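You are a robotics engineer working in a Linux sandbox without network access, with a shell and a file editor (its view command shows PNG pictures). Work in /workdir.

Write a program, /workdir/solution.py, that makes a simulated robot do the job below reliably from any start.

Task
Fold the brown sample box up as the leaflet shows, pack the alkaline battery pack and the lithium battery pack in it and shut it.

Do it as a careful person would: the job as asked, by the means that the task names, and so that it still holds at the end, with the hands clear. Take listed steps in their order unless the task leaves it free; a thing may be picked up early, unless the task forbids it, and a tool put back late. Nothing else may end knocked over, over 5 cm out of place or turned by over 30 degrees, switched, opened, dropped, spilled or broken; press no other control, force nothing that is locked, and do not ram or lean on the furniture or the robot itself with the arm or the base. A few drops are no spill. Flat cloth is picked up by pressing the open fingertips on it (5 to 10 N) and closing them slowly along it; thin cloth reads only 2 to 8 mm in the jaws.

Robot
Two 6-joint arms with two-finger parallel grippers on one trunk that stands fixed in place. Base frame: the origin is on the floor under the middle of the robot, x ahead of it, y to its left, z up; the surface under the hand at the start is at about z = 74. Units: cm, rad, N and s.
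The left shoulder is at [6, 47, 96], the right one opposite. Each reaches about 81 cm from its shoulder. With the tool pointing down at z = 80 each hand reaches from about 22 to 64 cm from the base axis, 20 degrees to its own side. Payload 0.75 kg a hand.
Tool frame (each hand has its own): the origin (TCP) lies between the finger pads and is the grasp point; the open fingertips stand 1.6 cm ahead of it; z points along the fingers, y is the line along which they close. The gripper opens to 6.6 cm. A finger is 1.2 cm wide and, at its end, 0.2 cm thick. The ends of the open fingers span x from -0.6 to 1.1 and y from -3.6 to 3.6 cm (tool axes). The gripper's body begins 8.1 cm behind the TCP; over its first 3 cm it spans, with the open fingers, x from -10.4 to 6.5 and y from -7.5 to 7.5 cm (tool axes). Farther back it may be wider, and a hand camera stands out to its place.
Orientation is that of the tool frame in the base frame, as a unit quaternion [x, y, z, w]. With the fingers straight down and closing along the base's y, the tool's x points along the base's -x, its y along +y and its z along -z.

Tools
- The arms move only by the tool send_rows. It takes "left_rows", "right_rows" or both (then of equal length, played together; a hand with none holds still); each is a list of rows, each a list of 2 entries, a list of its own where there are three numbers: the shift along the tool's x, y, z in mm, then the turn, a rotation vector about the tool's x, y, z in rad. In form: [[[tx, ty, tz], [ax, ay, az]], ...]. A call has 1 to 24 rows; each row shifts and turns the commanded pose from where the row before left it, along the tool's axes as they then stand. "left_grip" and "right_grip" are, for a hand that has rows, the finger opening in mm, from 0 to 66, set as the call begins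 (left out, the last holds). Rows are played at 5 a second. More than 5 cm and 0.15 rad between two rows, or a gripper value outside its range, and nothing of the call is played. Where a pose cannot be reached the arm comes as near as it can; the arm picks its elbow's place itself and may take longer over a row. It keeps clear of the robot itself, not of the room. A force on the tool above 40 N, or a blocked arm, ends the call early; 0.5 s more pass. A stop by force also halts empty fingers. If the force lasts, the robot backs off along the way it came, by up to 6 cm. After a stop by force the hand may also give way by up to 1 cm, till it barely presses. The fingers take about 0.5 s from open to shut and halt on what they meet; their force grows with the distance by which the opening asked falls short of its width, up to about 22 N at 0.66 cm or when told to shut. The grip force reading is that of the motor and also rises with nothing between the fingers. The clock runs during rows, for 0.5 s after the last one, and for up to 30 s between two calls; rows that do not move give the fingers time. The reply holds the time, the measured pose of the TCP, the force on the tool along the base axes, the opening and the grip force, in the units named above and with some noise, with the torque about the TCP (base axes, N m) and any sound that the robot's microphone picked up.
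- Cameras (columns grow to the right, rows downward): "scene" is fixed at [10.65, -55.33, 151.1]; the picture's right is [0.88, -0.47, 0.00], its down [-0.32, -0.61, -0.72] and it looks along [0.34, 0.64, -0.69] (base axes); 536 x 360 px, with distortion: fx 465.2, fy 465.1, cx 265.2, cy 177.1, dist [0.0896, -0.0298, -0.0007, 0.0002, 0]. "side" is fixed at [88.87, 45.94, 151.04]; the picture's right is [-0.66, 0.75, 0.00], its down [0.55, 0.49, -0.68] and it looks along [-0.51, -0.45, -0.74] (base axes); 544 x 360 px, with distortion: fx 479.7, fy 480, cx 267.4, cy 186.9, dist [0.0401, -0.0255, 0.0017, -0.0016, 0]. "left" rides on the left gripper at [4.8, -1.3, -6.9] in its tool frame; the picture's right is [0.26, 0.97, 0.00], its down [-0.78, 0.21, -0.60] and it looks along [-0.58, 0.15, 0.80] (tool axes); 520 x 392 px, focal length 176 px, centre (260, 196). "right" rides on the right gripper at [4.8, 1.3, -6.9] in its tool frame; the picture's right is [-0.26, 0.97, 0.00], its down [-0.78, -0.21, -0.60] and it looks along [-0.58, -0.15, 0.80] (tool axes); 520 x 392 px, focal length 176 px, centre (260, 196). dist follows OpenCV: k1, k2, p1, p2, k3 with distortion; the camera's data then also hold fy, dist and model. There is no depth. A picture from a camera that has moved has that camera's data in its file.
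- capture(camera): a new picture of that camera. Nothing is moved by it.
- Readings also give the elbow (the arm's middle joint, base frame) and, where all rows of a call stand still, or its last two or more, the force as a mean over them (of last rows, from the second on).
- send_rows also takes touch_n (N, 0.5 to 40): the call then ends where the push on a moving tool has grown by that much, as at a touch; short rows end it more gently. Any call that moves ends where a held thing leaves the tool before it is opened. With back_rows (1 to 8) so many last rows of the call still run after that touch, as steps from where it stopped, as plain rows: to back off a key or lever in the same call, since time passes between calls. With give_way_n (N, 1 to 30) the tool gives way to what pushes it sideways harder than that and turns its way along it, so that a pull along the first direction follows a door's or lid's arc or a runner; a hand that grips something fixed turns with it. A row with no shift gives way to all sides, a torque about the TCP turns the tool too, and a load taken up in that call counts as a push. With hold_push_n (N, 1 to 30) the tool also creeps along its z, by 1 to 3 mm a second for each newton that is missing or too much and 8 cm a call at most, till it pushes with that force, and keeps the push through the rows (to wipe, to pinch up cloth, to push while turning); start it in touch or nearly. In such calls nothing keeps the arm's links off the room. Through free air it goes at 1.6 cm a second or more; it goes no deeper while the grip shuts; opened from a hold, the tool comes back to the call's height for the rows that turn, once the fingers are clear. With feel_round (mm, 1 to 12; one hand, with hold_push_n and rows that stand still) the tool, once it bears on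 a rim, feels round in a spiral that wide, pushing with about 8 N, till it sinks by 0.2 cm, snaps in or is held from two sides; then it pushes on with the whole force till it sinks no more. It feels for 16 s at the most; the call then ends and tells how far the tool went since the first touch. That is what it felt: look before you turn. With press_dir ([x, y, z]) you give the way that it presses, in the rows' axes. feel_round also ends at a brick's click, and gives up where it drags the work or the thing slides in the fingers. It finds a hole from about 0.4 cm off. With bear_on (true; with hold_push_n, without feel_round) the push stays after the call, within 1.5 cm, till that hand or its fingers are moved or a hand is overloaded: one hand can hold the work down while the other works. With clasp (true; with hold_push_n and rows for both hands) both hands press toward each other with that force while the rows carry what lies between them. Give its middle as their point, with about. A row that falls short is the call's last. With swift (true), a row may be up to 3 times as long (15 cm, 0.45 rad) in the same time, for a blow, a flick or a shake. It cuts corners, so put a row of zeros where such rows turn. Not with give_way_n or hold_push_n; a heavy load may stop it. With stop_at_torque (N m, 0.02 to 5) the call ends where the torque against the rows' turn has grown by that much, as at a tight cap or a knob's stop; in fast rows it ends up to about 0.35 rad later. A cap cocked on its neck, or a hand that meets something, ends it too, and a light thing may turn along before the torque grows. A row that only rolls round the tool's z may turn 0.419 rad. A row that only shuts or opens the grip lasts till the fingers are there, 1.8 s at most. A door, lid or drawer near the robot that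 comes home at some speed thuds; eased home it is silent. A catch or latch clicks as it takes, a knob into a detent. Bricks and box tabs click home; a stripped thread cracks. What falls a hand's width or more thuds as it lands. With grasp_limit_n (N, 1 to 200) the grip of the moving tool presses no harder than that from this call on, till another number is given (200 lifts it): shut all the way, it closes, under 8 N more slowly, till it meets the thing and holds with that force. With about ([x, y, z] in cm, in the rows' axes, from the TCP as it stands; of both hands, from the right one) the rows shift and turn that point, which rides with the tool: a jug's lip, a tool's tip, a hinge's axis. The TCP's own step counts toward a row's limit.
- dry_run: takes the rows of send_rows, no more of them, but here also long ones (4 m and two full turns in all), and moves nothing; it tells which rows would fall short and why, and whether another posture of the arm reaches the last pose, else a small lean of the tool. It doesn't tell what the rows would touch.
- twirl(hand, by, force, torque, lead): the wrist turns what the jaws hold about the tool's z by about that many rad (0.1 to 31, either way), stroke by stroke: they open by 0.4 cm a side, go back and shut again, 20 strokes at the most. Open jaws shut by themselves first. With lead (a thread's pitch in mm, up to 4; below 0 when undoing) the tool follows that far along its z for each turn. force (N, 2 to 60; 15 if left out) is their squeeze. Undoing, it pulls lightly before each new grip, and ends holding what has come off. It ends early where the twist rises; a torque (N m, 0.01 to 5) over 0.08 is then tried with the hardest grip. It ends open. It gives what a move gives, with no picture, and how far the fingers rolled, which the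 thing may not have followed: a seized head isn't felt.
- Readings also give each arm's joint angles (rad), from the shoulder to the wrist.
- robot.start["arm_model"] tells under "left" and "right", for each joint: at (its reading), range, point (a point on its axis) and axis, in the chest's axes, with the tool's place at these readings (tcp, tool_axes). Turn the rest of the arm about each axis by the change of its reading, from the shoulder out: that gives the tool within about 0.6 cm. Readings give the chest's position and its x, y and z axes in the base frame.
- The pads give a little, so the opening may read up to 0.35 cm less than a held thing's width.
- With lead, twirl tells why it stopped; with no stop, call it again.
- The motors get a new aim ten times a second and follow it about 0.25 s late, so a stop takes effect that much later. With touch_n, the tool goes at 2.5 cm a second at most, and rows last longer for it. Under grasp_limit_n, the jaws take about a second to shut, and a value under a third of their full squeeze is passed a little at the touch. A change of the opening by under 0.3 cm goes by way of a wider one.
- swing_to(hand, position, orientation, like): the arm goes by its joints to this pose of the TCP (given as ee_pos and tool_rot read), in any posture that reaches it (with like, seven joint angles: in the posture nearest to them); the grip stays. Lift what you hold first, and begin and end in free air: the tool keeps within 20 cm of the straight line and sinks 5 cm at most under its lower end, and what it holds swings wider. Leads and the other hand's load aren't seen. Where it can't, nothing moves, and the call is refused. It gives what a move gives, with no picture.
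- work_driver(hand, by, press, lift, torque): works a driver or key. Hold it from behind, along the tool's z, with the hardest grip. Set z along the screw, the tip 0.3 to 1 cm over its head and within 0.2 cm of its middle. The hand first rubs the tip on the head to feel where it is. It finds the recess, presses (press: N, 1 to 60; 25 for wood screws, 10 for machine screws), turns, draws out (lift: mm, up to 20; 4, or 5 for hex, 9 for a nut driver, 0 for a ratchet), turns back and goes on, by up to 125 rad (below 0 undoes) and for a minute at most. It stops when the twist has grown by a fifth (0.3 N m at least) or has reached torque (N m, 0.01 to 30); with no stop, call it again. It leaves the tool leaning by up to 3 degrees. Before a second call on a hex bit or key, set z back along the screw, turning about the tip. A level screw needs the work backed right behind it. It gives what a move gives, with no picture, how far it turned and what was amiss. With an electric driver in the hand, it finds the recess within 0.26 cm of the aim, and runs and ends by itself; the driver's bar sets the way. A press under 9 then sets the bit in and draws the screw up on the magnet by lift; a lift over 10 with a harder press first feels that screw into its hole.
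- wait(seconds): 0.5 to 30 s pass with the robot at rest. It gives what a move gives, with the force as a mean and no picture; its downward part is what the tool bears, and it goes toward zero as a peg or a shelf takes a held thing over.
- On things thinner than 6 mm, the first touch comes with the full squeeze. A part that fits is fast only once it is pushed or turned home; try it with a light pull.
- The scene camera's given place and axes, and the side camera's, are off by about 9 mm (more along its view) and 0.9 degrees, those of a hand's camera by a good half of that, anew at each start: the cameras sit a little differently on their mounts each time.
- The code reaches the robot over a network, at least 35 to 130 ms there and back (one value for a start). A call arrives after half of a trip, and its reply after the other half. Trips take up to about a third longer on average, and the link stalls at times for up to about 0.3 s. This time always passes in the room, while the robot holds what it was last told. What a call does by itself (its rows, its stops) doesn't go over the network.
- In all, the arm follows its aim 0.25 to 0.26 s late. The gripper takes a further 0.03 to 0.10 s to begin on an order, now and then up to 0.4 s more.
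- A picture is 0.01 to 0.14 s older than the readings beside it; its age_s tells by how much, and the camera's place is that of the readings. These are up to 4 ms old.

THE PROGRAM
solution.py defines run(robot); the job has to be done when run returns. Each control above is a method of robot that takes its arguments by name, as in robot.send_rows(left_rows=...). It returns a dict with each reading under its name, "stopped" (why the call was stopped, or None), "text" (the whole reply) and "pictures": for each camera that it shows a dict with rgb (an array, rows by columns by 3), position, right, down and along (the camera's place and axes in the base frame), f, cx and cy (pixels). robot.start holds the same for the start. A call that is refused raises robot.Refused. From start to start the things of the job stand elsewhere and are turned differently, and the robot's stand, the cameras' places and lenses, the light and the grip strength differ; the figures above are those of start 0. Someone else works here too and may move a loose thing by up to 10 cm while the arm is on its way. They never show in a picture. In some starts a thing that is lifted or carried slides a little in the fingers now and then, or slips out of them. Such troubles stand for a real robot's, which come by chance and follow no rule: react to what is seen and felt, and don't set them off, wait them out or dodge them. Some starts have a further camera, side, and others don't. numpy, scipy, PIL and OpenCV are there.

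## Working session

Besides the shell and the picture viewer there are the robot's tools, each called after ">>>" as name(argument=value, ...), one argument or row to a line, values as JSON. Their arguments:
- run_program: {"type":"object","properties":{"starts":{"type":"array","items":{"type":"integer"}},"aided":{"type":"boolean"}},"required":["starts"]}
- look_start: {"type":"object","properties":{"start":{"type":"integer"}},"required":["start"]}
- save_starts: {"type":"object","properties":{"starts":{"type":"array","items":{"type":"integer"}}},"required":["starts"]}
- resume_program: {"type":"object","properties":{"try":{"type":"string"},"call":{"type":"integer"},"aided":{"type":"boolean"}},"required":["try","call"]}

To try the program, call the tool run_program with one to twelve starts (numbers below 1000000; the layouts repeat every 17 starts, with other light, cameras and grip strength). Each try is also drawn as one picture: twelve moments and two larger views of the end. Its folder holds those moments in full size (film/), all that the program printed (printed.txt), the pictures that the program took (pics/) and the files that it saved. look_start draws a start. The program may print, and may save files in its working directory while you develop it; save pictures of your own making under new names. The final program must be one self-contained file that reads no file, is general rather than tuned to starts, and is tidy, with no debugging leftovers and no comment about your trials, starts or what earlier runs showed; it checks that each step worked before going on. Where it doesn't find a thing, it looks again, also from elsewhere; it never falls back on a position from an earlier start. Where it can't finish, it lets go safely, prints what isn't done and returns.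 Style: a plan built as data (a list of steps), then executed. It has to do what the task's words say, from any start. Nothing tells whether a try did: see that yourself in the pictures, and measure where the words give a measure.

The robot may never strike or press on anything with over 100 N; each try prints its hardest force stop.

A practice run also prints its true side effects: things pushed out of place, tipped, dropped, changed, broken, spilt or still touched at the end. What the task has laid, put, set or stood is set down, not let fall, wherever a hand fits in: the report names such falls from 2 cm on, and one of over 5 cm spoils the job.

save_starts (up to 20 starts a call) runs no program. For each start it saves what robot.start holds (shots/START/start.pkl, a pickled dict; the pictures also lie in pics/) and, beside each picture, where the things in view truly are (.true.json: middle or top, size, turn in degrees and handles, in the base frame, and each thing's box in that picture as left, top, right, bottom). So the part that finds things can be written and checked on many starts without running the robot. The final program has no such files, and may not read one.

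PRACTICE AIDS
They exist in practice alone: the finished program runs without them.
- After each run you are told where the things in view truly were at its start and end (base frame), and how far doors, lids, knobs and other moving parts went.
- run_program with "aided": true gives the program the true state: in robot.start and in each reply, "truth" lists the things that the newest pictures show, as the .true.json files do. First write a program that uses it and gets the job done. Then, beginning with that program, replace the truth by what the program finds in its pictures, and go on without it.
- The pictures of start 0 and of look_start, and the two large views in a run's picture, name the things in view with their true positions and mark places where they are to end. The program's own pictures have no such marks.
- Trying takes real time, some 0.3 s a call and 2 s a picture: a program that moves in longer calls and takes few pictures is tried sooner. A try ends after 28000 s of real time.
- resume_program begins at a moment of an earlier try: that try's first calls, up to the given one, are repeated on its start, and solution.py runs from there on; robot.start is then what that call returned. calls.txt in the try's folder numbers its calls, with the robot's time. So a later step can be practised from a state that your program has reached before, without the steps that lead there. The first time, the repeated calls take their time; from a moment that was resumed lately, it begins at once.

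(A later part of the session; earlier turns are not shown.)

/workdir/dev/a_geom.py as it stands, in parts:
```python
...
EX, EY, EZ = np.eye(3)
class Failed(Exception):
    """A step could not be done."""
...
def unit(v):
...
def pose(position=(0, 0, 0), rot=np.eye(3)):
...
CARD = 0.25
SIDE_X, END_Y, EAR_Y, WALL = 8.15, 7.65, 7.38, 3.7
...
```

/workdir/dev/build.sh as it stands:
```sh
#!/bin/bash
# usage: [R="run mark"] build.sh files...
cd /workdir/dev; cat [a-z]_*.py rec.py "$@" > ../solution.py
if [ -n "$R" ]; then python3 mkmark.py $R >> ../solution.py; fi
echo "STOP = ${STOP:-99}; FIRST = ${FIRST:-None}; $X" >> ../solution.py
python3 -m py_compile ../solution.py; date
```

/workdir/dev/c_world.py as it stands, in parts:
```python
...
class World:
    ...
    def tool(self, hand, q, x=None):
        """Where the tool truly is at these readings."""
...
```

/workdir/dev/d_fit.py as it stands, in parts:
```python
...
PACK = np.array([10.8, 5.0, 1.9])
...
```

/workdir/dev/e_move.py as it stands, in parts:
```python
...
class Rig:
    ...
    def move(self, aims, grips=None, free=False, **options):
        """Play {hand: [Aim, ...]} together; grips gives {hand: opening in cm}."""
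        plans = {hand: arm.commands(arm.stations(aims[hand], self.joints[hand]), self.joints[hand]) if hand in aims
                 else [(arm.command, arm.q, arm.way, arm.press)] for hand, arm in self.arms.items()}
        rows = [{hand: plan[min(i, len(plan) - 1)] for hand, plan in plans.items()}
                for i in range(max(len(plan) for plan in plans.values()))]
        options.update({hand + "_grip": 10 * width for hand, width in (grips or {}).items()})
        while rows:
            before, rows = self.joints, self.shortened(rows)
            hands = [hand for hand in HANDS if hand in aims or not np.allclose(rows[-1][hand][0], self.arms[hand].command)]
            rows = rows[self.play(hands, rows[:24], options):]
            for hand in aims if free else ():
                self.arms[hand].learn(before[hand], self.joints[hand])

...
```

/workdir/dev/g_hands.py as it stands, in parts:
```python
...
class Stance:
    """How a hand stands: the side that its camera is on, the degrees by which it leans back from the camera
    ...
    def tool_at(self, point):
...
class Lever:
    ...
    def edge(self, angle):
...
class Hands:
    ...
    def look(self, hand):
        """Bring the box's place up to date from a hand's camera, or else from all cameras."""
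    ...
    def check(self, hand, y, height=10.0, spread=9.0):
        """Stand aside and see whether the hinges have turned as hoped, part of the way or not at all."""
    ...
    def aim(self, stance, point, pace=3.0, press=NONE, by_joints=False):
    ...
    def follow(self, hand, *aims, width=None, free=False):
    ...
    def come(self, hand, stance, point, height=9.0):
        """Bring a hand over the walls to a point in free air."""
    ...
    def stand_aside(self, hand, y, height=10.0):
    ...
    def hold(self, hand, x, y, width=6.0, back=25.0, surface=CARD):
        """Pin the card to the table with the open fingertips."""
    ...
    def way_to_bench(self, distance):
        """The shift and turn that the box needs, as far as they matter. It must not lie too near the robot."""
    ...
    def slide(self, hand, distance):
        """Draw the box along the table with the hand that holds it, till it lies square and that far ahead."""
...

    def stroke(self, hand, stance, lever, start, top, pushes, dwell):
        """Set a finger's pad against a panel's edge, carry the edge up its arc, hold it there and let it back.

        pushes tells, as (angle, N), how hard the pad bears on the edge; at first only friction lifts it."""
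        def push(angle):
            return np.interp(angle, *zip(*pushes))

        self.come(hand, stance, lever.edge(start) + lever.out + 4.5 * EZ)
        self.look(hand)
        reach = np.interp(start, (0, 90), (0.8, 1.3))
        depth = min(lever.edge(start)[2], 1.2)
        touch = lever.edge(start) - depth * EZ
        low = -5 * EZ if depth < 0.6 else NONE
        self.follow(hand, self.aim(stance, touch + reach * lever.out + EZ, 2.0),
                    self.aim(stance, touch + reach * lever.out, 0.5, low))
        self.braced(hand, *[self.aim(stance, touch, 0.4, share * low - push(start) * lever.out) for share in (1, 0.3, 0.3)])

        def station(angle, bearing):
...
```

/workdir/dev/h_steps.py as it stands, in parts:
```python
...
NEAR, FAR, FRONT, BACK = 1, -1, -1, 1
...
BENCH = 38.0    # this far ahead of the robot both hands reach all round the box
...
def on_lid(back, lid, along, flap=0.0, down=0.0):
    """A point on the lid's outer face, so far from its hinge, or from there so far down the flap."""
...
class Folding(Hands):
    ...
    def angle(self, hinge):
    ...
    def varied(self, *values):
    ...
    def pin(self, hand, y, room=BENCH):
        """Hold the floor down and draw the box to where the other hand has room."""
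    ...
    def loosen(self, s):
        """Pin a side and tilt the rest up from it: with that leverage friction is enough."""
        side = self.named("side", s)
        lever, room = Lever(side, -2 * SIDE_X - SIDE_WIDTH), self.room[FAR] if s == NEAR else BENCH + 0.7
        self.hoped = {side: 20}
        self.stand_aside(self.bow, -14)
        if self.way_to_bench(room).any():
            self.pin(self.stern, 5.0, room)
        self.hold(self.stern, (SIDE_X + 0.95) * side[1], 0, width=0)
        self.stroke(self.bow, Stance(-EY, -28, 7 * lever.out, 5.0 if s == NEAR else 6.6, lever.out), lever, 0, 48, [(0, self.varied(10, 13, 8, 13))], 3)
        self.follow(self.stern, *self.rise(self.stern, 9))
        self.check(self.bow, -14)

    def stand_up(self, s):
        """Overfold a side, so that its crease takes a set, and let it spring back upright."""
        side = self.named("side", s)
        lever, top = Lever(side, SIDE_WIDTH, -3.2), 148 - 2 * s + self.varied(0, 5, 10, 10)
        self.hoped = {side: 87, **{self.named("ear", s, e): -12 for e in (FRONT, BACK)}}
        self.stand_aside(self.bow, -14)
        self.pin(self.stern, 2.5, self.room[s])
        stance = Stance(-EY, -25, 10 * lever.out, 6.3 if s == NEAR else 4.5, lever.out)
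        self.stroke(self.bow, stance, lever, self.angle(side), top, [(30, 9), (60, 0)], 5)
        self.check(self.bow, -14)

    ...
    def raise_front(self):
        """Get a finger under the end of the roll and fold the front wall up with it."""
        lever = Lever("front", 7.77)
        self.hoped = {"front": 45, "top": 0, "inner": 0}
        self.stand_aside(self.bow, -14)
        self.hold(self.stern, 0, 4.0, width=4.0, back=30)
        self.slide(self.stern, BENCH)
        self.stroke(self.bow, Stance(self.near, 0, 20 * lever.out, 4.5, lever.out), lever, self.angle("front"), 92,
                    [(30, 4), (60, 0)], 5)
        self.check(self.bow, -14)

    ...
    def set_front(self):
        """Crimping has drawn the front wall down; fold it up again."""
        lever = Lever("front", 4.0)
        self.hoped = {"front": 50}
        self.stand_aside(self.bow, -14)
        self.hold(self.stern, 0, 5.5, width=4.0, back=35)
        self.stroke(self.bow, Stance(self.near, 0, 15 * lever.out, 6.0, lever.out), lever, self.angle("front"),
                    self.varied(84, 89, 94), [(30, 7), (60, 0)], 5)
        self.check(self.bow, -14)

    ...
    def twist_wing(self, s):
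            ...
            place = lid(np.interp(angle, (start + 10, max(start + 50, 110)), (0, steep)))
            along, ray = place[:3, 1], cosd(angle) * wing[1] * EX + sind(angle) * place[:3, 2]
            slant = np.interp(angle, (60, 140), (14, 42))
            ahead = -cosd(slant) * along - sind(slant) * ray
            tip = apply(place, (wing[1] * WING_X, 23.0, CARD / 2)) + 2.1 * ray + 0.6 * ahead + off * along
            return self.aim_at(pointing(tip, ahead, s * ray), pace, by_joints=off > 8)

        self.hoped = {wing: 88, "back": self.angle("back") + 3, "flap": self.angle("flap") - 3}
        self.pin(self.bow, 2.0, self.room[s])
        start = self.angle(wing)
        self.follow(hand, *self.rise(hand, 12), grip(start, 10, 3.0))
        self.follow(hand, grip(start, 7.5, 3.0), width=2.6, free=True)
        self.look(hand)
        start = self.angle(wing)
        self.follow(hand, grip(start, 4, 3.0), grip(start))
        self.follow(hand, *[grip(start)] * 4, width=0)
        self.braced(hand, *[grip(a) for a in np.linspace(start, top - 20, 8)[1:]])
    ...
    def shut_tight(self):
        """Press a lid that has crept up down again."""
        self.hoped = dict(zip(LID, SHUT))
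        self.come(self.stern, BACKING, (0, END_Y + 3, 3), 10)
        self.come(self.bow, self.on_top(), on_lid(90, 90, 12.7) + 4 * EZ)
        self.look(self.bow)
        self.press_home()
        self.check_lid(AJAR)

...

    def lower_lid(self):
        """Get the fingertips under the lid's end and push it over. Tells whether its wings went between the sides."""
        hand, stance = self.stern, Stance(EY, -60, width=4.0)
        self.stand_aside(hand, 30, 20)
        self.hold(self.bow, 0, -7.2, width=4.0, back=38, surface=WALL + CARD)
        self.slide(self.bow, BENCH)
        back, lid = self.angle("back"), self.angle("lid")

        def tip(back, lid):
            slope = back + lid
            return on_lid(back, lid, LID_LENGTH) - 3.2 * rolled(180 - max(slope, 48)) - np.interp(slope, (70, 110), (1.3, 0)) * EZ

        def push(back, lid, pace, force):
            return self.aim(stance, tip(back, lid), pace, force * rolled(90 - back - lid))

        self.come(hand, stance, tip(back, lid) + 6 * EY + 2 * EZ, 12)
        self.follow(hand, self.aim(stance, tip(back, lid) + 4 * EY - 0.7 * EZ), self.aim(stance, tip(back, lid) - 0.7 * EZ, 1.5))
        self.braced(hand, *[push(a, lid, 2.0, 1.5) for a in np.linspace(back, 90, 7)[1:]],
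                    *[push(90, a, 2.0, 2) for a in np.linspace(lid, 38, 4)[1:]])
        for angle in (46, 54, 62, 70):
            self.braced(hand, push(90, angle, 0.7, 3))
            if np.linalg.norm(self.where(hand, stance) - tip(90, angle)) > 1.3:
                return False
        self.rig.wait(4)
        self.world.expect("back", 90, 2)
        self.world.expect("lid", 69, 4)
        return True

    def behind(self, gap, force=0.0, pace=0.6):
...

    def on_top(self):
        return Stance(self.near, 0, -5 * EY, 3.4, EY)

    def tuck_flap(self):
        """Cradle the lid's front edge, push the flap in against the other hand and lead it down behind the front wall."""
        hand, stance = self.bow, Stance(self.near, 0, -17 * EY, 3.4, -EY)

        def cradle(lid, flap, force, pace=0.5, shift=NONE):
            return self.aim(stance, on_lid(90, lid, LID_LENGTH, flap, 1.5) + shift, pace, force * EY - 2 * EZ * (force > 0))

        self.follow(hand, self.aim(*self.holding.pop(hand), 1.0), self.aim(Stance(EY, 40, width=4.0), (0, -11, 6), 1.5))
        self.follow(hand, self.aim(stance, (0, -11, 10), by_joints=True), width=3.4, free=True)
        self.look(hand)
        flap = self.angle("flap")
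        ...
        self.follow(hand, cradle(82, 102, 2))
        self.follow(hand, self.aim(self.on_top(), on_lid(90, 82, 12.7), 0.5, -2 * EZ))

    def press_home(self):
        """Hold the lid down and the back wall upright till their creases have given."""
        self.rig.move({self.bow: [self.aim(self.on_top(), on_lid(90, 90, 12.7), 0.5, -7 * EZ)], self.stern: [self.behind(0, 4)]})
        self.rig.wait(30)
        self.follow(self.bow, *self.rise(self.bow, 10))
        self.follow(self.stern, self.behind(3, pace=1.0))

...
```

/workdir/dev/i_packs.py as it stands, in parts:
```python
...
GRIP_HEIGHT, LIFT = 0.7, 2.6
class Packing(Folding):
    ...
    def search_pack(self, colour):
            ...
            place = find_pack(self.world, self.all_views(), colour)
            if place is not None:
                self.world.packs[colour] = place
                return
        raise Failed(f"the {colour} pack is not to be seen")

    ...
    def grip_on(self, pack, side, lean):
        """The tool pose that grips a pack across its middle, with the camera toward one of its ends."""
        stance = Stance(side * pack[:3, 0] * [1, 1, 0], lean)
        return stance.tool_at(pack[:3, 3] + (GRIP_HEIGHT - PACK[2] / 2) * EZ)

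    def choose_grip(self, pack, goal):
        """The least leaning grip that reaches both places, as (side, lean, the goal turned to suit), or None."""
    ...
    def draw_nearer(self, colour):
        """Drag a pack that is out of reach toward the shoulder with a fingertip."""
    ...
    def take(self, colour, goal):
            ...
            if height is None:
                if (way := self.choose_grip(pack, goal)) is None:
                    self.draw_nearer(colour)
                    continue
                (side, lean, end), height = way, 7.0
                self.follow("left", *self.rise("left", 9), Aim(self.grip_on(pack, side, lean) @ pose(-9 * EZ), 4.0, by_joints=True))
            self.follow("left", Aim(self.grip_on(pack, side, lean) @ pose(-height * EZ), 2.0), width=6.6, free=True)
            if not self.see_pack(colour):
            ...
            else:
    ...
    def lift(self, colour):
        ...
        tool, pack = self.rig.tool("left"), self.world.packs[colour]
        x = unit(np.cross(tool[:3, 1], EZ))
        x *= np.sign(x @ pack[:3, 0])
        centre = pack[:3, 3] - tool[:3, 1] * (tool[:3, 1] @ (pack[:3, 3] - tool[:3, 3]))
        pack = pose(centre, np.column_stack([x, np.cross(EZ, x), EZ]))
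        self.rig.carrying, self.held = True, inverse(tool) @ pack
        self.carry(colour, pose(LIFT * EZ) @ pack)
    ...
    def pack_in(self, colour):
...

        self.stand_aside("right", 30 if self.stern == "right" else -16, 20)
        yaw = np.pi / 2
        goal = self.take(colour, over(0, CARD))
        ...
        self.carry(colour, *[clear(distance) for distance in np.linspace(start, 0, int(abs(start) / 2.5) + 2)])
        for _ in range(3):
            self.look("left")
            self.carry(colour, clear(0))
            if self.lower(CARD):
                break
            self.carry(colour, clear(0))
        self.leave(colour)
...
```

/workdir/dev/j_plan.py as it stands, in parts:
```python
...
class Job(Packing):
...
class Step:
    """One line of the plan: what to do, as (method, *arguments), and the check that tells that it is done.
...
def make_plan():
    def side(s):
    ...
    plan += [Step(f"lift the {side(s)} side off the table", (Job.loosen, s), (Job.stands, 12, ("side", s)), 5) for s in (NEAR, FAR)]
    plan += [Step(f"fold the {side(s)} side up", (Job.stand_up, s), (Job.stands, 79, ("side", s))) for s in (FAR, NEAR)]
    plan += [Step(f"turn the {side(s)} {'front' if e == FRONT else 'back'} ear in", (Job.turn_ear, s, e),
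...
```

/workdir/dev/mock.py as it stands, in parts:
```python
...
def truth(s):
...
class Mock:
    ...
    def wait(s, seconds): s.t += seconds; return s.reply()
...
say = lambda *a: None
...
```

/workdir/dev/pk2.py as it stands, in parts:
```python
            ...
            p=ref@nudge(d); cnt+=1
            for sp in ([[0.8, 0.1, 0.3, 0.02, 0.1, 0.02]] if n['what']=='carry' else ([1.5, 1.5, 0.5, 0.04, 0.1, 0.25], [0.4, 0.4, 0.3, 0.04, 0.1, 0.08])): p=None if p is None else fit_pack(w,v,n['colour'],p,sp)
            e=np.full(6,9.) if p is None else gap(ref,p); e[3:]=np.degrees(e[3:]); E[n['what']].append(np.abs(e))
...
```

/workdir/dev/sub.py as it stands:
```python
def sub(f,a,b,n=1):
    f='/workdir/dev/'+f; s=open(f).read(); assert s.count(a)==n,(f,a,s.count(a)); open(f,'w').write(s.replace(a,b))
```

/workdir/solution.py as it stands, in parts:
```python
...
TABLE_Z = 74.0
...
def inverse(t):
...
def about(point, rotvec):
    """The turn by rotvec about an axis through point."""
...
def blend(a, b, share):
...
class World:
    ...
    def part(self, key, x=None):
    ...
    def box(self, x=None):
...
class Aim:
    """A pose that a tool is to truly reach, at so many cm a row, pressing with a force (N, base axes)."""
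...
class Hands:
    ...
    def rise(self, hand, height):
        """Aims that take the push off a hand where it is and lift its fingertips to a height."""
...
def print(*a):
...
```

View /workdir/v/a.png

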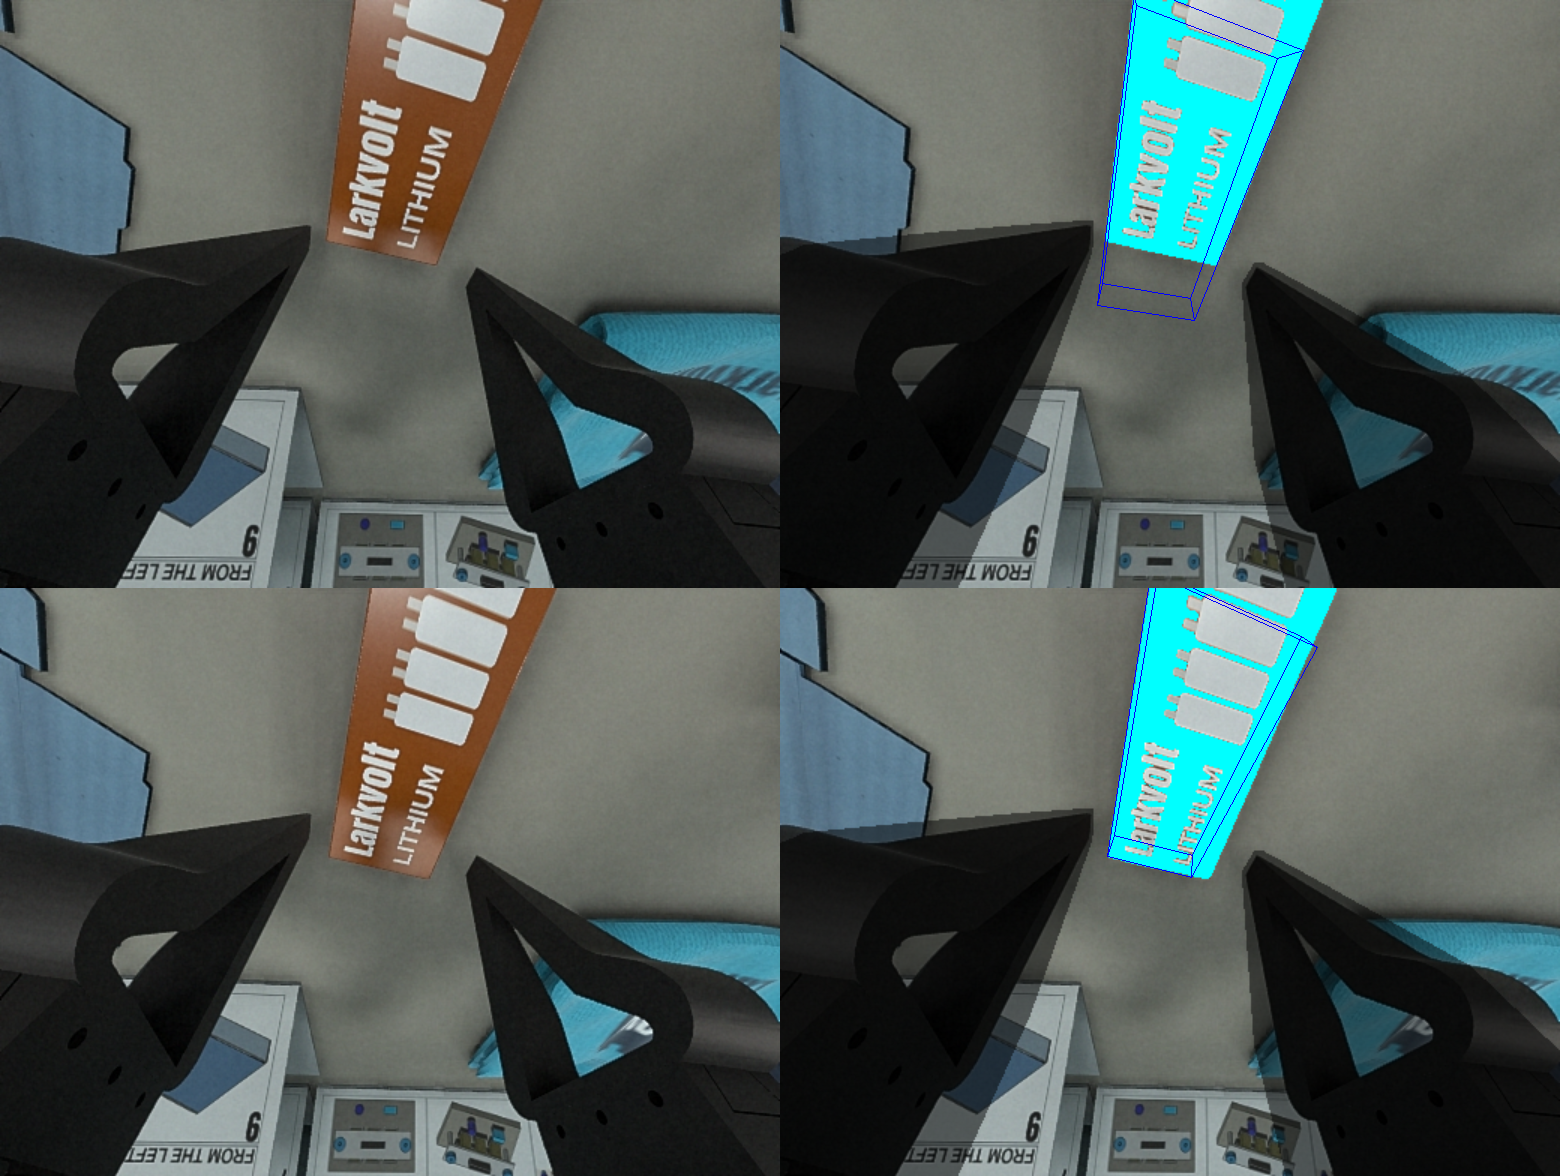

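```bash
cd /workdir/dev; python3 - <<'EOF'
from sub import *
sub('e_move.py','''{hand + "_grip": 10 * width for''','''{hand + "_grip": min(10 * width, 66) for''')
# approach apart from the stroke
sub('g_hands.py','''    def stroke(self, hand, stance, lever, start, top, pushes, dwell):''','''    def approach(self, hand, stance, lever, start):
        self.come(hand, stance, lever.edge(start) + lever.out + 4.5 * EZ)
        self.look(hand)

    def stroke(self, hand, stance, lever, start, top, pushes, dwell):''')
sub('g_hands.py','''        self.come(hand, stance, lever.edge(start) + lever.out + 4.5 * EZ)
        self.look(hand)
        reach =''','''        reach =''')
sub('h_steps.py','''        self.hoped = {side: 20}
''','''        stance = Stance(-EY, -28, 7 * lever.out, 5.0 if s == NEAR else 6.6, lever.out)
        self.hoped = {side: 20}
''')
sub('h_steps.py','''        self.hold(self.stern, (SIDE_X + 0.95) * side[1], 0, width=0)
        self.stroke(self.bow, Stance(-EY, -28, 7 * lever.out, 5.0 if s == NEAR else 6.6, lever.out), lever, 0, 48, [(0, self.varied(10, 13, 8, 13))], 3)
''','''        self.approach(self.bow, stance, lever, 0)
        self.hold(self.stern, (SIDE_X + 0.95) * side[1], 0, width=0)
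        self.stroke(self.bow, stance, lever, 0, 48, [(0, self.varied(11.5, 13, 10, 13) + 1.5 * s)], 3)
''')
sub('h_steps.py','''        self.stroke(self.bow, stance, lever, self.angle(side), top''','''        self.approach(self.bow, stance, lever, self.angle(side))
        self.stroke(self.bow, stance, lever, self.angle(side), top''')
sub('h_steps.py','''        self.hoped = {"front": 45, "top": 0, "inner": 0}
''','''        stance = Stance(self.near, 0, 20 * lever.out, 4.5, lever.out)
        self.hoped = {"front": 45, "top": 0, "inner": 0}
''')
sub('h_steps.py','''        self.stroke(self.bow, Stance(self.near, 0, 20 * lever.out, 4.5, lever.out), lever, self.angle("front"), 92,
                    [(30, 4), (60, 0)], 5)''','''        self.approach(self.bow, stance, lever, self.angle("front"))
        self.stroke(self.bow, stance, lever, self.angle("front"), 92, [(30, 4), (60, 0)], 5)''')
sub('h_steps.py','''        self.hoped = {"front": 50}
''','''        stance = Stance(self.near, 0, 15 * lever.out, 6.0, lever.out)
        self.hoped = {"front": 50}
''')
sub('h_steps.py','''        self.stroke(self.bow, Stance(self.near, 0, 15 * lever.out, 6.0, lever.out), lever, self.angle("front"),
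                    self.varied(84, 89, 94), [(30, 7), (60, 0)], 5)''','''        self.approach(self.bow, stance, lever, self.angle("front"))
        self.stroke(self.bow, stance, lever, self.angle("front"), self.varied(84, 89, 94), [(30, 7), (60, 0)], 5)''')
# far wing nearer
sub('h_steps.py','''        self.pin(self.bow, 2.0, self.room[s])''','''        self.pin(self.bow, 2.0, self.room[s] - 2.2 * (s == FAR))''')
# pressing the lid
sub('h_steps.py','''        self.come(self.bow, self.on_top(), on_lid(90, 90, 12.7) + 4 * EZ)''','''        self.come(self.bow, self.on_top(5.2), on_lid(90, 90, 13) + 4 * EZ)''')
sub('h_steps.py','''    def on_top(self):
        return Stance(self.near, 0, -5 * EY, 3.4, EY)''','''    def on_top(self, width):
        """One fingertip on the lid, the other clear of the front wall."""
        return Stance(self.near, 0, -5 * EY, width, EY)''')
sub('h_steps.py','''self.aim(self.on_top(), on_lid(90, 82, 12.7), 0.5, -2 * EZ))''','''self.aim(self.on_top(3.4), on_lid(90, 82, 12.9), 0.5, -2 * EZ))
        self.follow(hand, self.aim(self.on_top(5.2), on_lid(90, 84, 13), 0.5, -2 * EZ), width=5.2)''')
sub('h_steps.py','''[self.aim(self.on_top(), on_lid(90, 90, 12.7), 0.5, -7 * EZ)], self.stern: [self.behind(0, 4)]})''','''[self.aim(self.on_top(5.2), on_lid(90, 90, 13), 0.5, -8 * EZ)], self.stern: [self.behind(0, 4)]})''')
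sub('h_steps.py','''        self.follow(self.stern, self.behind(3, pace=1.0))''','''        self.follow(self.stern, self.behind(0, 1, 0.1), self.behind(1, pace=0.15), self.behind(3, pace=1.0))''')
sub('h_steps.py','''        self.hold(self.bow, 0, -7.2, width=4.0, back=38, surface=WALL + CARD)
        self.slide(self.bow, BENCH)
''','''        self.hold_by_roll()
''')
sub('h_steps.py','''    def lower_lid(self):''','''    def hold_by_roll(self):
        """Hold the box by the top of its front wall, and draw it to its place."""
        self.hold(self.bow, 0, -7.2, width=4.0, back=38, surface=WALL + CARD)
        self.slide(self.bow, BENCH)

    def lower_lid(self):''')
# packs
sub('i_packs.py','''                if (way := self.choose_grip(pack, goal)) is None:
                    self.draw_nearer(colour)
                    continue
''','''                if (way := self.choose_grip(pack, goal)) is None:
                    if self.choose_grip(goal, goal) is None:
                        raise Failed(f"the place for the {colour} pack is out of reach")
                    self.draw_nearer(colour)
                    continue
''')
sub('i_packs.py','''        self.stand_aside("right", 30 if self.stern == "right" else -16, 20)
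''','''        for _ in range(3):
            if (np.abs(self.way_to_bench(BENCH)) > [3, 6, 1, 1, 1, 0.25]).any():
                self.hold_by_roll()
                self.check(self.bow, -14)
        self.stand_aside("right", 30 if self.stern == "right" else -16, 20)
''')
sub('j_plan.py','''    plan += [Step(f"fold the {side(s)} side up", (Job.stand_up, s), (Job.stands, 79, ("side", s))) for s in (FAR, NEAR)]''',
'''    plan += [Step(f"fold the {side(s)} side up", (Job.stand_up, s), (Job.stands, 79, ("side", s)), back=back)
             for s, back in ((FAR, 1), (NEAR, 0))]''')
EOF
cat mock.py | head -70; time python3 m2.py 16,5,0 2>&1 | cut -c1-190
```

```text
from clear import *
import json
def truth(s):
    T={}
    for f in glob.glob(f'/workdir/shots/{s}/pics/*.true.json'):
        T.update({t['name']:t for t in json.load(open(f))['things']})
    return T
class Mock:
    class Refused(Exception): pass
    def __init__(s, n):
        s.start = pickle.load(open(f'/workdir/shots/{n}/start.pkl','rb')); s.ch = {h: Chain(s.start,h) for h in HANDS}
        s.q = {h: np.array(s.start[h+'_joint angles'])[JOINTS] for h in HANDS}; s.cmd = {h: s.ch[h].forward(s.q[h]) for h in HANDS}
        s.w = {h: 6.6 for h in HANDS}; s.t = 0; s.job = None; s.worst = {}; s.calls = 0; s.frames=[]
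    def reply(s):
        s.calls += 1
        r = {'stopped': None, 'clock': s.t, 'text': ''}
        for h in HANDS:
            T = s.ch[h].forward(s.q[h]); r.update({h+'_joint angles': np.insert(s.q[h],2,0), h+'_gripper_width': s.w[h], h+'_ee_pos': T[:3,3], h+'_tool_rot': Rotation.from_matrix(T[:3,:3]).as_quat(), h+'_ft_force': [0,0,0], h+'_grasp_force': 0})
        return r
    def note(s, k, v, info):
        if k not in s.worst or v < s.worst[k][0]: s.worst[k] = (round(float(v),1), str(info), s.calls)
    def check(s):
        if s.job is None: return
        w = s.job.world; B = inverse(w.box()); S = {}
        for h in HANDS:
            T, P, _ = s.ch[h].links(s.q[h]); S[h] = spheres(h, B@T, s.w[h], apply(B,P))
            s.note(h[0]+'reach', 60.6-np.linalg.norm(P[4]-P[1]), ''); s.note(h[0]+'lim', np.degrees(np.minimum(s.q[h]-s.ch[h].low, s.ch[h].high-s.q[h]).min()), np.degrees(s.q[h]).round())
            s.note(h[0]+'wrist', np.degrees(abs(s.q[h][4])), '')
        for h in HANDS:
            P = apply(w.box(), S[h][0]); s.note(h[0]+'plate', (np.hypot(np.maximum(P[:,0]-17.6,0), np.maximum(P[:,2]-83.5,0))-S[h][1]).min(), '')
        s.note('hands', *between(S['left'], S['right'])); C = cloud(w.angles())
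        for h in HANDS: s.note(h[0]+'box', *to_box(S[h], C, ('tip','f1','f2')))
    def send_rows(s, left_rows=None, right_rows=None, left_grip=None, right_grip=None, **o):
        for h, g in (('left', left_grip), ('right', right_grip)):
            if g is not None: assert 0 <= g <= 66, g; s.w[h] = g/10
        n = len(left_rows or right_rows); assert n <= 24
        for i in range(n):
            for h, rows in (('left', left_rows), ('right', right_rows)):
                if rows:
                    a, b = map(np.array, rows[i]); assert np.linalg.norm(a) <= 50 and np.linalg.norm(b) <= .15
                    s.cmd[h] = s.cmd[h]@pose(a/10, turn(b)); s.q[h], m = s.ch[h].solve(s.cmd[h], s.q[h])
            s.t += .2
            if i % 2 or i == n-1: s.check()
        s.t += .6; return s.reply()
    def swing_to(s, hand, position, orientation, like):
        s.cmd[hand] = pose(position, Rotation.from_quat(orientation).as_matrix()); s.q[hand] = s.ch[hand].solve(s.cmd[hand], np.array(like)[JOINTS])[0]; s.t += 2; return s.reply()
    def wait(s, seconds): s.t += seconds; return s.reply()
Arm.lead = lambda self, q, way, press: 0*q
import devlib; devlib.say = lambda *a: None
say = lambda *a: None
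def report(m, name):
    print(name, 't=%.0f'%m.t, ' '.join('%s:%s%s'%(k,v[0],'('+v[1]+'#%d)'%v[2] if v[1] and v[0]<lim else '') for k,v in m.worst.items() for lim in [{'reach':3,'lim':12,'wrist':15,'box':1.5,'ands':2.5,'plate':3}[k[1:]]] if v[0]<lim or k=='hands')); m.worst = {}
   grip (1, 0)16 park() t=18 hands:21.9
   grip None   grip (-1, 0)   grip (1, 0)16 park() t=52 hands:31.1
16 bring() t=75 hands:12.6
16 loosen(1,) t=122 llim:11.6([ 39.  58.  57.  32.  55. -66.]#44) rplate:2.5 hands:5.4
16 loosen(-1,) t=173 lwrist:13.9 rreach:2.9 rlim:6.8([ 44.  63.  47.  22.  54. 123.]#62) lplate:2.7 hands:4.6
16 stand_up(-1,) t=215 hands:2.1(br2-cam#81)
16 stand_up(1,) t=260 lwrist:12.0 hands:3.5 rbox:1.1(f3-('side', -1)#87)
16 turn_ear(1, -1) t=287 lwrist:14.2 hands:4.1 lbox:1.2(f3-('ear', 1, -1)#103)
16 turn_ear(1, 1) t=324 hands:4.1 rbox:1.3(f3-('ear', 1, 1)#117)
16 turn_ear(-1, 1) t=355 hands:2.5 lbox:1.0(f3-('ear', 1, -1)#123) rbox:1.2(f3-('ear', -1, 1)#128)
16 turn_ear(-1, -1) t=393 hands:2.5 lbox:1.3(f3-('ear', -1, -1)#143)
16 square_side(1,) t=419 lwrist:14.9 hands:5.4 rbox:1.2(f3-('ear', -1, 1)#149)
16 square_side(-1,) t=436 hands:4.4
16 lever_up(-1,) t=469 hands:7.8 rbox:0.8(f3-('ear', 1, 1)#170)
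16 raise_front() t=496 hands:4.9 rbox:1.0(f3-('ear', 1, 1)#181)
16 crimp_top() t=525 hands:4.3 lbox:0.4(f3-inner#198) rbox:1.0(f3-('ear', -1, 1)#189)
16 set_front() t=556 hands:5.7 lbox:0.7(f3-inner#206) rbox:1.3(f3-('ear', -1, 1)#202)
16 lock_front() t=646 hands:4.2 lbox:-1.6(f3-inner#247) rbox:1.3(f3-('ear', -1, 1)#212)
16 lever_up(1,) t=676 hands:7.6 lbox:1.3(f3-top#271) rbox:1.3(f3-('ear', -1, 1)#258)
16 raise_back() t=709 hands:4.1
16 press_roll() t=724 hands:26.3
16 twist_wing(1,) t=762 hands:13.8 rbox:-1.6(f3-flap#301)
16 twist_wing(-1,) t=802 hands:6.7 lbox:0.8(f3-('side', 1)#307)
16 crimp_flap() t=830 hands:6.0 lbox:0.9(f3-('side', -1)#322) rbox:-2.1(f3-flap#329)
   grip (1, 0)16 pack_in('red',) t=853 hands:18.5
   grip (1, 0)16 pack_in('blue',) t=876 lreach:2.6 llim:10.1([ 52.  60.  48.  -0.  72. -38.]#355) hands:18.5
16 shut() t=976 lreach:2.6 hands:1.5(tip-tip#374) lbox:-0.3(f3-lid#381) rbox:-0.2(f3-flap#365)
   grip (-1, 0)5 park() t=21 hands:7.8
   grip (-1, 0)5 park() t=38 hands:37.1
5 bring() t=58 hands:11.6
5 loosen(1,) t=105 rlim:11.6([ 39.  58.  57.  32.  55. -66.]#37) lplate:2.5 hands:5.4
5 loosen(-1,) t=157 lreach:2.9 llim:6.8([ 44.  63.  47.  22.  54. 123.]#55) rwrist:13.9 rplate:2.7 hands:4.6
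5 stand_up(-1,) t=199 hands:2.1(cam-br2#74)
5 stand_up(1,) t=243 rwrist:11.5 rplate:2.8 hands:3.5 lbox:1.4(f3-('side', 1)#80)
5 turn_ear(1, -1) t=271 rwrist:13.7 hands:4.1 rbox:1.2(f3-('ear', -1, -1)#96)
5 turn_ear(1, 1) t=307 hands:4.1 lbox:1.3(f3-('ear', -1, 1)#110)
5 turn_ear(-1, 1) t=338 hands:2.5 lbox:1.2(f3-('ear', 1, 1)#121) rbox:0.9(f3-('ear', -1, -1)#116)
5 turn_ear(-1, -1) t=376 hands:2.5 rbox:1.3(f3-('ear', 1, -1)#136)
5 square_side(1,) t=402 rwrist:14.9 hands:5.4 lbox:1.2(f3-('ear', 1, 1)#142)
5 square_side(-1,) t=419 hands:4.4
5 lever_up(-1,) t=452 hands:7.8 lbox:0.8(f3-('ear', -1, 1)#163)
5 raise_front() t=479 hands:4.9 lbox:1.0(f3-('ear', -1, 1)#174)
5 crimp_top() t=508 hands:4.3 lbox:1.0(f3-('ear', 1, 1)#182) rbox:0.4(f3-inner#191)
5 set_front() t=539 hands:5.7 lbox:1.3(f3-('ear', 1, 1)#195) rbox:0.7(f3-inner#199)
5 lock_front() t=629 hands:4.2 lbox:1.3(f3-('ear', 1, 1)#205) rbox:-1.6(f3-inner#240)
5 lever_up(1,) t=659 hands:7.6 lbox:1.3(f3-('ear', 1, 1)#251) rbox:1.3(f3-top#264)
5 raise_back() t=692 hands:4.1
5 press_roll() t=707 hands:26.3
5 twist_wing(1,) t=745 hands:13.8 lbox:-1.6(f3-flap#294)
5 twist_wing(-1,) t=784 hands:6.7 rbox:0.7(f3-('side', -1)#300)
5 crimp_flap() t=813 hands:6.0 lbox:-2.1(f3-flap#322) rbox:0.9(f3-('side', 1)#315)
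   grip (-1, 0)5 pack_in('red',) t=841 hands:5.1
   grip (-1, 15)5 pack_in('blue',) t=865 hands:5.1
5 shut() t=963 hands:1.5(tip-tip#370) lbox:-0.2(f3-flap#361) rbox:-0.3(f3-lid#377)
   grip (-1, 0)0 park() t=22 hands:33.1
   grip (1, 0)0 park() t=37 hands:46.8
0 bring() t=58 hands:11.1
0 loosen(1,) t=105 llim:9.2([ 38.  61.  52.  31.  58. -65.]#38) hands:5.4
0 loosen(-1,) t=156 lwrist:14.0 rreach:2.9 rlim:6.8([ 44.  63.  47.  22.  54. 123.]#56) lplate:2.7 hands:4.6
0 stand_up(-1,) t=196 llim:9.2([ 35.  61.  51.  29.  64. -65.]#71) hands:2.1(br2-cam#74)
0 stand_up(1,) t=241 lwrist:13.2 hands:3.5
0 turn_ear(1, -1) t=269 hands:4.1 lbox:1.2(f3-('ear', 1, -1)#96)
0 turn_ear(1, 1) t=305 hands:4.1 rbox:1.3(f3-('ear', 1, 1)#110)
0 turn_ear(-1, 1) t=336 hands:2.5 lbox:1.0(f3-('ear', 1, -1)#116) rbox:1.2(f3-('ear', -1, 1)#121)
0 turn_ear(-1, -1) t=374 hands:2.5 lbox:1.3(f3-('ear', -1, -1)#136)
0 square_side(1,) t=399 lwrist:14.9 hands:5.4
0 square_side(-1,) t=415 hands:4.4
0 lever_up(-1,) t=448 hands:7.8 rbox:0.8(f3-('ear', 1, 1)#162)
0 raise_front() t=476 hands:4.9 rbox:1.0(f3-('ear', 1, 1)#173)
0 crimp_top() t=504 hands:4.3 lbox:0.4(f3-inner#190) rbox:1.0(f3-('ear', -1, 1)#181)
0 set_front() t=536 hands:5.7 lbox:0.7(f3-inner#198) rbox:1.3(f3-('ear', -1, 1)#194)
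0 lock_front() t=626 hands:4.2 lbox:-1.6(f3-inner#239) rbox:1.3(f3-('ear', -1, 1)#204)
0 lever_up(1,) t=655 hands:7.6 lbox:1.3(f3-top#263) rbox:1.3(f3-('ear', -1, 1)#250)
0 raise_back() t=689 hands:4.1
0 press_roll() t=703 hands:26.3
0 twist_wing(1,) t=742 hands:13.8 lbox:1.0(f3-('side', -1)#285) rbox:-1.6(f3-flap#293)
0 twist_wing(-1,) t=781 hands:6.7 lbox:0.8(f3-('side', 1)#299)
0 crimp_flap() t=810 hands:6.0 rbox:-2.1(f3-flap#321)
   grip (-1, 0)0 pack_in('red',) t=833 hands:18.5
   grip (1, 0)0 pack_in('blue',) t=855 lreach:2.6 llim:10.0([ 52.  60.  48.  -0.  72. -38.]#347) hands:18.5
0 shut() t=955 lreach:2.6 hands:1.5(tip-tip#366) lbox:-0.3(f3-lid#373) rbox:-0.2(f3-flap#357)
real	0m49.943s
user	0m41.843s
sys	0m8.236s
```

```bash
cd /workdir/dev; python3 - <<'EOF'
from sub import *
sub('i_packs.py','''        stance = Stance(side * pack[:3, 0] * [1, 1, 0], lean)
        return stance.tool_at(pack[:3, 3] + (GRIP_HEIGHT - PACK[2] / 2) * EZ)
''','''        return pack @ Stance(side * EX, lean).tool_at((GRIP_HEIGHT - PACK[2] / 2) * EZ)
''')
sub('i_packs.py','''        x = unit(np.cross(tool[:3, 1], EZ))
        x *= np.sign(x @ pack[:3, 0])
        centre = pack[:3, 3] - tool[:3, 1] * (tool[:3, 1] @ (pack[:3, 3] - tool[:3, 3]))
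        pack = pose(centre, np.column_stack([x, np.cross(EZ, x), EZ]))
''','''        y = tool[:3, 1] * np.sign(tool[:3, 1] @ pack[:3, 1])
        x = unit(np.cross(y, pack[:3, 2]))
        pack = pose(pack[:3, 3] - y * (y @ (pack[:3, 3] - tool[:3, 3])), np.column_stack([x, y, np.cross(x, y)]))
''')
sub('i_packs.py','[1.5, 1.5, 0.5, 0.04, 0.1, 0.25], [0.4, 0.4, 0.3, 0.04, 0.1, 0.08]','[1.5, 1.5, 0.8, 0.08, 0.15, 0.25], [0.4, 0.4, 0.3, 0.05, 0.1, 0.08]')
sub('pk2.py','[1.5, 1.5, 0.5, 0.04, 0.1, 0.25], [0.4, 0.4, 0.3, 0.04, 0.1, 0.08]','[1.5, 1.5, 0.8, 0.08, 0.15, 0.25], [0.4, 0.4, 0.3, 0.05, 0.1, 0.08]')
EOF
export OMP_NUM_THREADS=1 OPENBLAS_NUM_THREADS=1; (python3 pk2.py 053_start34 053_start35 053_start36 053_start37 053_start38 053_start39 > /tmp/p1 & python3 pk2.py 053_start40 053_start43 053_start46 053_start47 053_start48 053_start50 >/tmp/p2; wait); cat /tmp/p1 /tmp/p2 | grep see | cut -c1-120; grep -h '^   see' ../runs/053*/log.txt | awk '{print $8}' | sort -n | uniq -c
```

```text
053_start34 {'see': array([0.  , 0.  , 0.  , 0.04, 0.04, 0.  ]), 'carry': array([0.01, 0.01, 0.03, 0.12, 0.09, 0.05])} 0
053_start35 {'see': array([0.  , 0.  , 0.  , 0.14, 0.11, 0.01]), 'carry': array([0.  , 0.01, 0.02, 0.14, 0.11, 0.05])} 0
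053_start36 {'see': array([0.  , 0.  , 0.  , 0.17, 0.01, 0.  ]), 'carry': array([0.  , 0.  , 0.02, 0.19, 0.08, 0.02])} 0
053_start37 {'see': array([0.  , 0.  , 0.  , 0.17, 0.05, 0.01]), 'carry': array([0.02, 0.01, 0.05, 0.27, 0.14, 0.09])} 0
   053_start38 8 see blue [-0.01 -0.51  0.    0.    0.   -0.1 ] [-0.75  0.17 -0.   -0.04 -0.35  0.  ]
   053_start38 10 see blue [ 2.76 -0.07  0.    0.    0.   -0.24] [ -2.96   0.62   0.06 -10.63   2.05  -0.16]
   053_start38 12 see blue [-0.58  0.61  0.    0.    0.   -0.06] [-1.14  0.33  0.7  -5.41 -9.17  1.46]
   053_start38 36 see red [-0.87 -2.8   0.    0.    0.   -0.14] [ 0.03 -0.02  0.   -0.64 -5.47  0.23]
053_start38 {'see': array([0.  , 0.  , 0.  , 0.21, 0.08, 0.01]), 'carry': array([0.01, 0.01, 0.01, 0.12, 0.14, 0.09])} 0
053_start39 {'see': array([0.  , 0.  , 0.  , 0.03, 0.14, 0.01]), 'carry': array([0.01, 0.04, 0.02, 0.16, 0.08, 0.07])} 0
053_start40 {'see': array([0.  , 0.  , 0.  , 0.14, 0.05, 0.01]), 'carry': array([0.01, 0.01, 0.01, 0.2 , 0.09, 0.07])} 0
053_start43 {'see': array([0.  , 0.  , 0.  , 0.14, 0.05, 0.  ]), 'carry': array([0.  , 0.01, 0.02, 0.09, 0.1 , 0.03])} 0
   053_start46 29 see blue [-0.01  0.94  0.    0.    0.    0.17] [-3.33  0.73 -0.09  2.53 -0.85  0.04]
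   053_start46 31 see blue [ 1.04 -2.13  0.    0.    0.    0.15] [-3.36  0.67 -0.11  1.65 -1.43 -0.24]
   053_start46 33 see blue [0.31 0.38 0.   0.   0.   0.04] [ -1.44   0.36   0.94  -3.48 -14.25   1.4 ]
053_start46 {'see': array([0.  , 0.  , 0.01, 0.45, 0.17, 0.02]), 'carry': array([0.  , 0.  , 0.01, 0.07, 0.03, 0.03])} 0
053_start47 {'see': array([0.  , 0.  , 0.  , 0.12, 0.06, 0.  ]), 'carry': array([0.  , 0.01, 0.01, 0.08, 0.07, 0.09])} 0
053_start48 {'see': array([0.  , 0.  , 0.01, 0.12, 0.09, 0.  ]), 'carry': array([0.01, 0.01, 0.03, 0.16, 0.13, 0.04])} 0
053_start50 {'see': array([0.  , 0.  , 0.  , 0.22, 0.04, 0.01]), 'carry': array([0.01, 0.01, 0.03, 0.27, 0.07, 0.03])} 0
     15 0
     76 1
     35 2
     22 3
      7 4
      1 5
      1 6
      1 9
      1 10
      1 14
      1 24
      1 69
```

```bash
cd /workdir/dev; python3 - <<'EOF'
from sub import *
sub('i_packs.py','''            if place is not None:
                self.world.packs[colour] = place
                return True
        return False''','''            if place is not None and place[2, 2] > 0.6 and abs(place[2, 3] - TABLE_Z - 2.5) < 3:
                self.world.packs[colour] = place
                return True
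        return False''')
EOF
cat > xinj.py <<'EOF'
# practice only: faults put in on purpose, to try the recoveries
class _Inj(Job):
    def survey(s):
        c = s.rig.robot.truth['']['centre']; key = min(KEYS, key=lambda k: np.hypot(k[0] - c[0], k[1] - c[1])); s.faults = dict(KEYS[key]); say('FAULTS', s.faults)
        _JobL.survey(s)
    def carry(s, colour, *places):
        f = s.faults.get('drop'); 
        if f and f[0] == colour and f[1] in s.words and (len(places) > 2 or (f[1] == 'way' and s.world.packs[colour][2, 3] > 76.5)):
            del s.faults['drop']; B = inverse(s.world.box()); places = list(places)
            if f[1] == 'way': upto = [blend(s.world.packs[colour], places[0], .5)]
            else:
                k = min(range(len(places)), key=lambda i: abs((B @ places[i])[1, 3] - f[2])); upto = places[:k + 1]
            _JobL.carry(s, colour, *upto); say('  FAULT drop', colour); s.follow('left', *[Aim(s.rig.tool('left'))] * 3, width=6.2); s.rig.wait(1)
            s.follow('left', *[Aim(s.rig.tool('left') @ pose(-3 * EZ))] * 3); s.follow('left', *[Aim(s.rig.tool('left'))] * 2, width=0)
            raise Failed('slipped (fault)')
        _JobL.carry(s, colour, *places)
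    def shove(s, name):
        f = s.faults.get('shove')
        if not f or f[0] != name: return
        del s.faults['shove']; old = s.world.part('box').copy(); d = np.array([f[1], f[2], 0]); say('  FAULT shove', f)
        if name == 'bring': s.world.x[s.world.index['box']] += np.r_[d, 0, 0, f[3]]; return
        if name == 'pack_in': s.stand_aside(s.stern, 30, 20); hand = s.bow; s.hold(hand, 0, -7.2, width=4.0, back=38, surface=WALL + CARD)
        else: s.stand_aside(s.stern, 30, 20); hand = s.bow; s.hold(hand, 0, 0, width=6)
        tool = s.rig.tool(hand); goal = pose(d) @ about(s.world.box()[:3, 3], f[3] * EZ) @ tool
        s.follow(hand, Aim(tool, 1., -12 * EZ), Aim(goal, 1., 4 * unit(d) - 12 * EZ), Aim(goal, 1., -12 * EZ)); s.follow(hand, *s.rise(hand, 12)); s.stand_aside(hand, -14, 14)
    def bring(s): s.shove('bring'); _JobL.bring(s)
    def pack_in(s, colour):
        if s.faults.get('shove', [0] * 5)[-1] == colour: s.shove('pack_in')
        _JobL.pack_in(s, colour)
    def turn_ear(s, *a): s.shove('turn_ear'); _JobL.turn_ear(s, *a)
    def crimp_top(s): s.shove('crimp_top'); _JobL.crimp_top(s)
    def twist_wing(s, *a): s.shove('twist_wing'); _JobL.twist_wing(s, *a)
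_JobL, Job = Job, _Inj
EOF
python3 - <<'EOF'
from mock import *
F={0:{'drop':('blue','pack the',-9),'shove':('bring',5,-7,.2)},
1:{'drop':('red','pack the',-6)},
2:{'drop':('red','way'),'shove':('pack_in',-3,-8,-.3,'blue')},
5:{'drop':('blue','pack the',8)},
6:{'drop':('blue','pack the',0),'shove':('turn_ear',-4,7,.3)},
7:{'drop':('red','pack the',-11),'shove':('bring',-7,6,-.3)},
8:{'shove':('pack_in',6,6,.3,'red')},
10:{'drop':('blue','pack the',-4)},
11:{'shove':('crimp_top',-5,-7,-.3)},
14:{'drop':('blue','way'),'shove':('twist_wing',-5,7,-.25)},
15:{'drop':('red','pack the',-2.5)},
16:{'drop':('blue','pack the',-13)}}
K={tuple(truth(n)['brown sample box']['centre'][:2]):f for n,f in F.items()}
open('xinj.py','a').write('KEYS = %r\n'%K); print(list(K))
for n in range(17): T=truth(n); print(n,T['brown sample box']['centre'][:2],T['brown sample box']['yaw'],T['alkaline battery pack']['centre'][:2],T['lithium battery pack']['centre'][:2],T.get('box leaflet',{}).get('centre'))
EOF
X="SHADOW = False" ./build.sh xlib.py xinj.py; cat xlib.py | head; grep -n "def make_plan" -A3 ../solution.py | head -5
```

```text
[(48.7, -0.5), (39.4, -12.5), (42.9, -11.7), (33.8, -14.9), (43.4, -2.2), (43.5, -12.3), (40.2, -19.1), (47.3, -8.8), (41.4, -7.9), (43.9, -6.1), (38.3, -17.6), (29.9, -16.1)]
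0 [48.7, -0.5] -163.0 [38.2, 23.4] [55.3, 24.2] None
1 [39.4, -12.5] 158.0 [33.2, 9.8] [45.1, 14.9] [69.4, -13.0, 87.3]
2 [42.9, -11.7] 178.0 [36.4, 9.3] [54.0, 10.8] None
3 [41.1, -12.2] 157.0 [34.0, 19.9] [51.3, 19.6] None
4 [44.8, -20.5] 179.0 [38.7, 22.7] [35.2, 10.5] None
5 [33.8, -14.9] 1.0 [31.4, 23.9] [45.2, 20.2] None
6 [43.4, -2.2] -176.0 [34.4, 30.0] [49.7, 22.7] None
7 [43.5, -12.3] 151.0 [50.0, 11.5] [53.3, 21.8] None
8 [40.2, -19.1] -177.0 [34.1, 10.8] [58.9, 8.6] [69.9, -24.6, 87.3]
9 [43.9, -8.9] 159.0 [45.5, 14.5] [58.8, 21.2] None
10 [47.3, -8.8] 168.0 [44.7, 17.7] [58.3, 11.1] None
11 [41.4, -7.9] 146.0 [35.6, 21.5] [47.3, 12.8] None
12 [42.1, -7.4] 150.0 [33.9, 17.1] [49.0, 21.0] None
13 [46.1, -11.6] -177.0 [32.9, 20.4] [49.7, 18.4] None
14 [43.9, -6.1] -163.0 [42.9, 31.2] [38.2, 16.3] None
15 [38.3, -17.6] 148.0 [33.0, 15.2] [49.3, 1.0] None
16 [29.9, -16.1] -156.0 [30.7, 16.3] [50.9, 7.9] [59.5, -20.6, 87.3]
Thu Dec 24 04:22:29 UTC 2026
def mkstance(d):
    a = Stance(EX); a.__dict__.update(d); return a
_view = Rig.view
def _numbered(s, camera):
    v = _view(s, camera); v.call = len(s.robot.log) - 1; return v
Rig.view = _numbered
_Job = Job
class Job(_Job):
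    """logging job; with truth and SHADOW, large errors of sight are logged and put right"""
    def restore(s, st):
1880:def make_plan():
1881-    def side(s):
1882-        return "near" if s == NEAR else "far"
1883-
```

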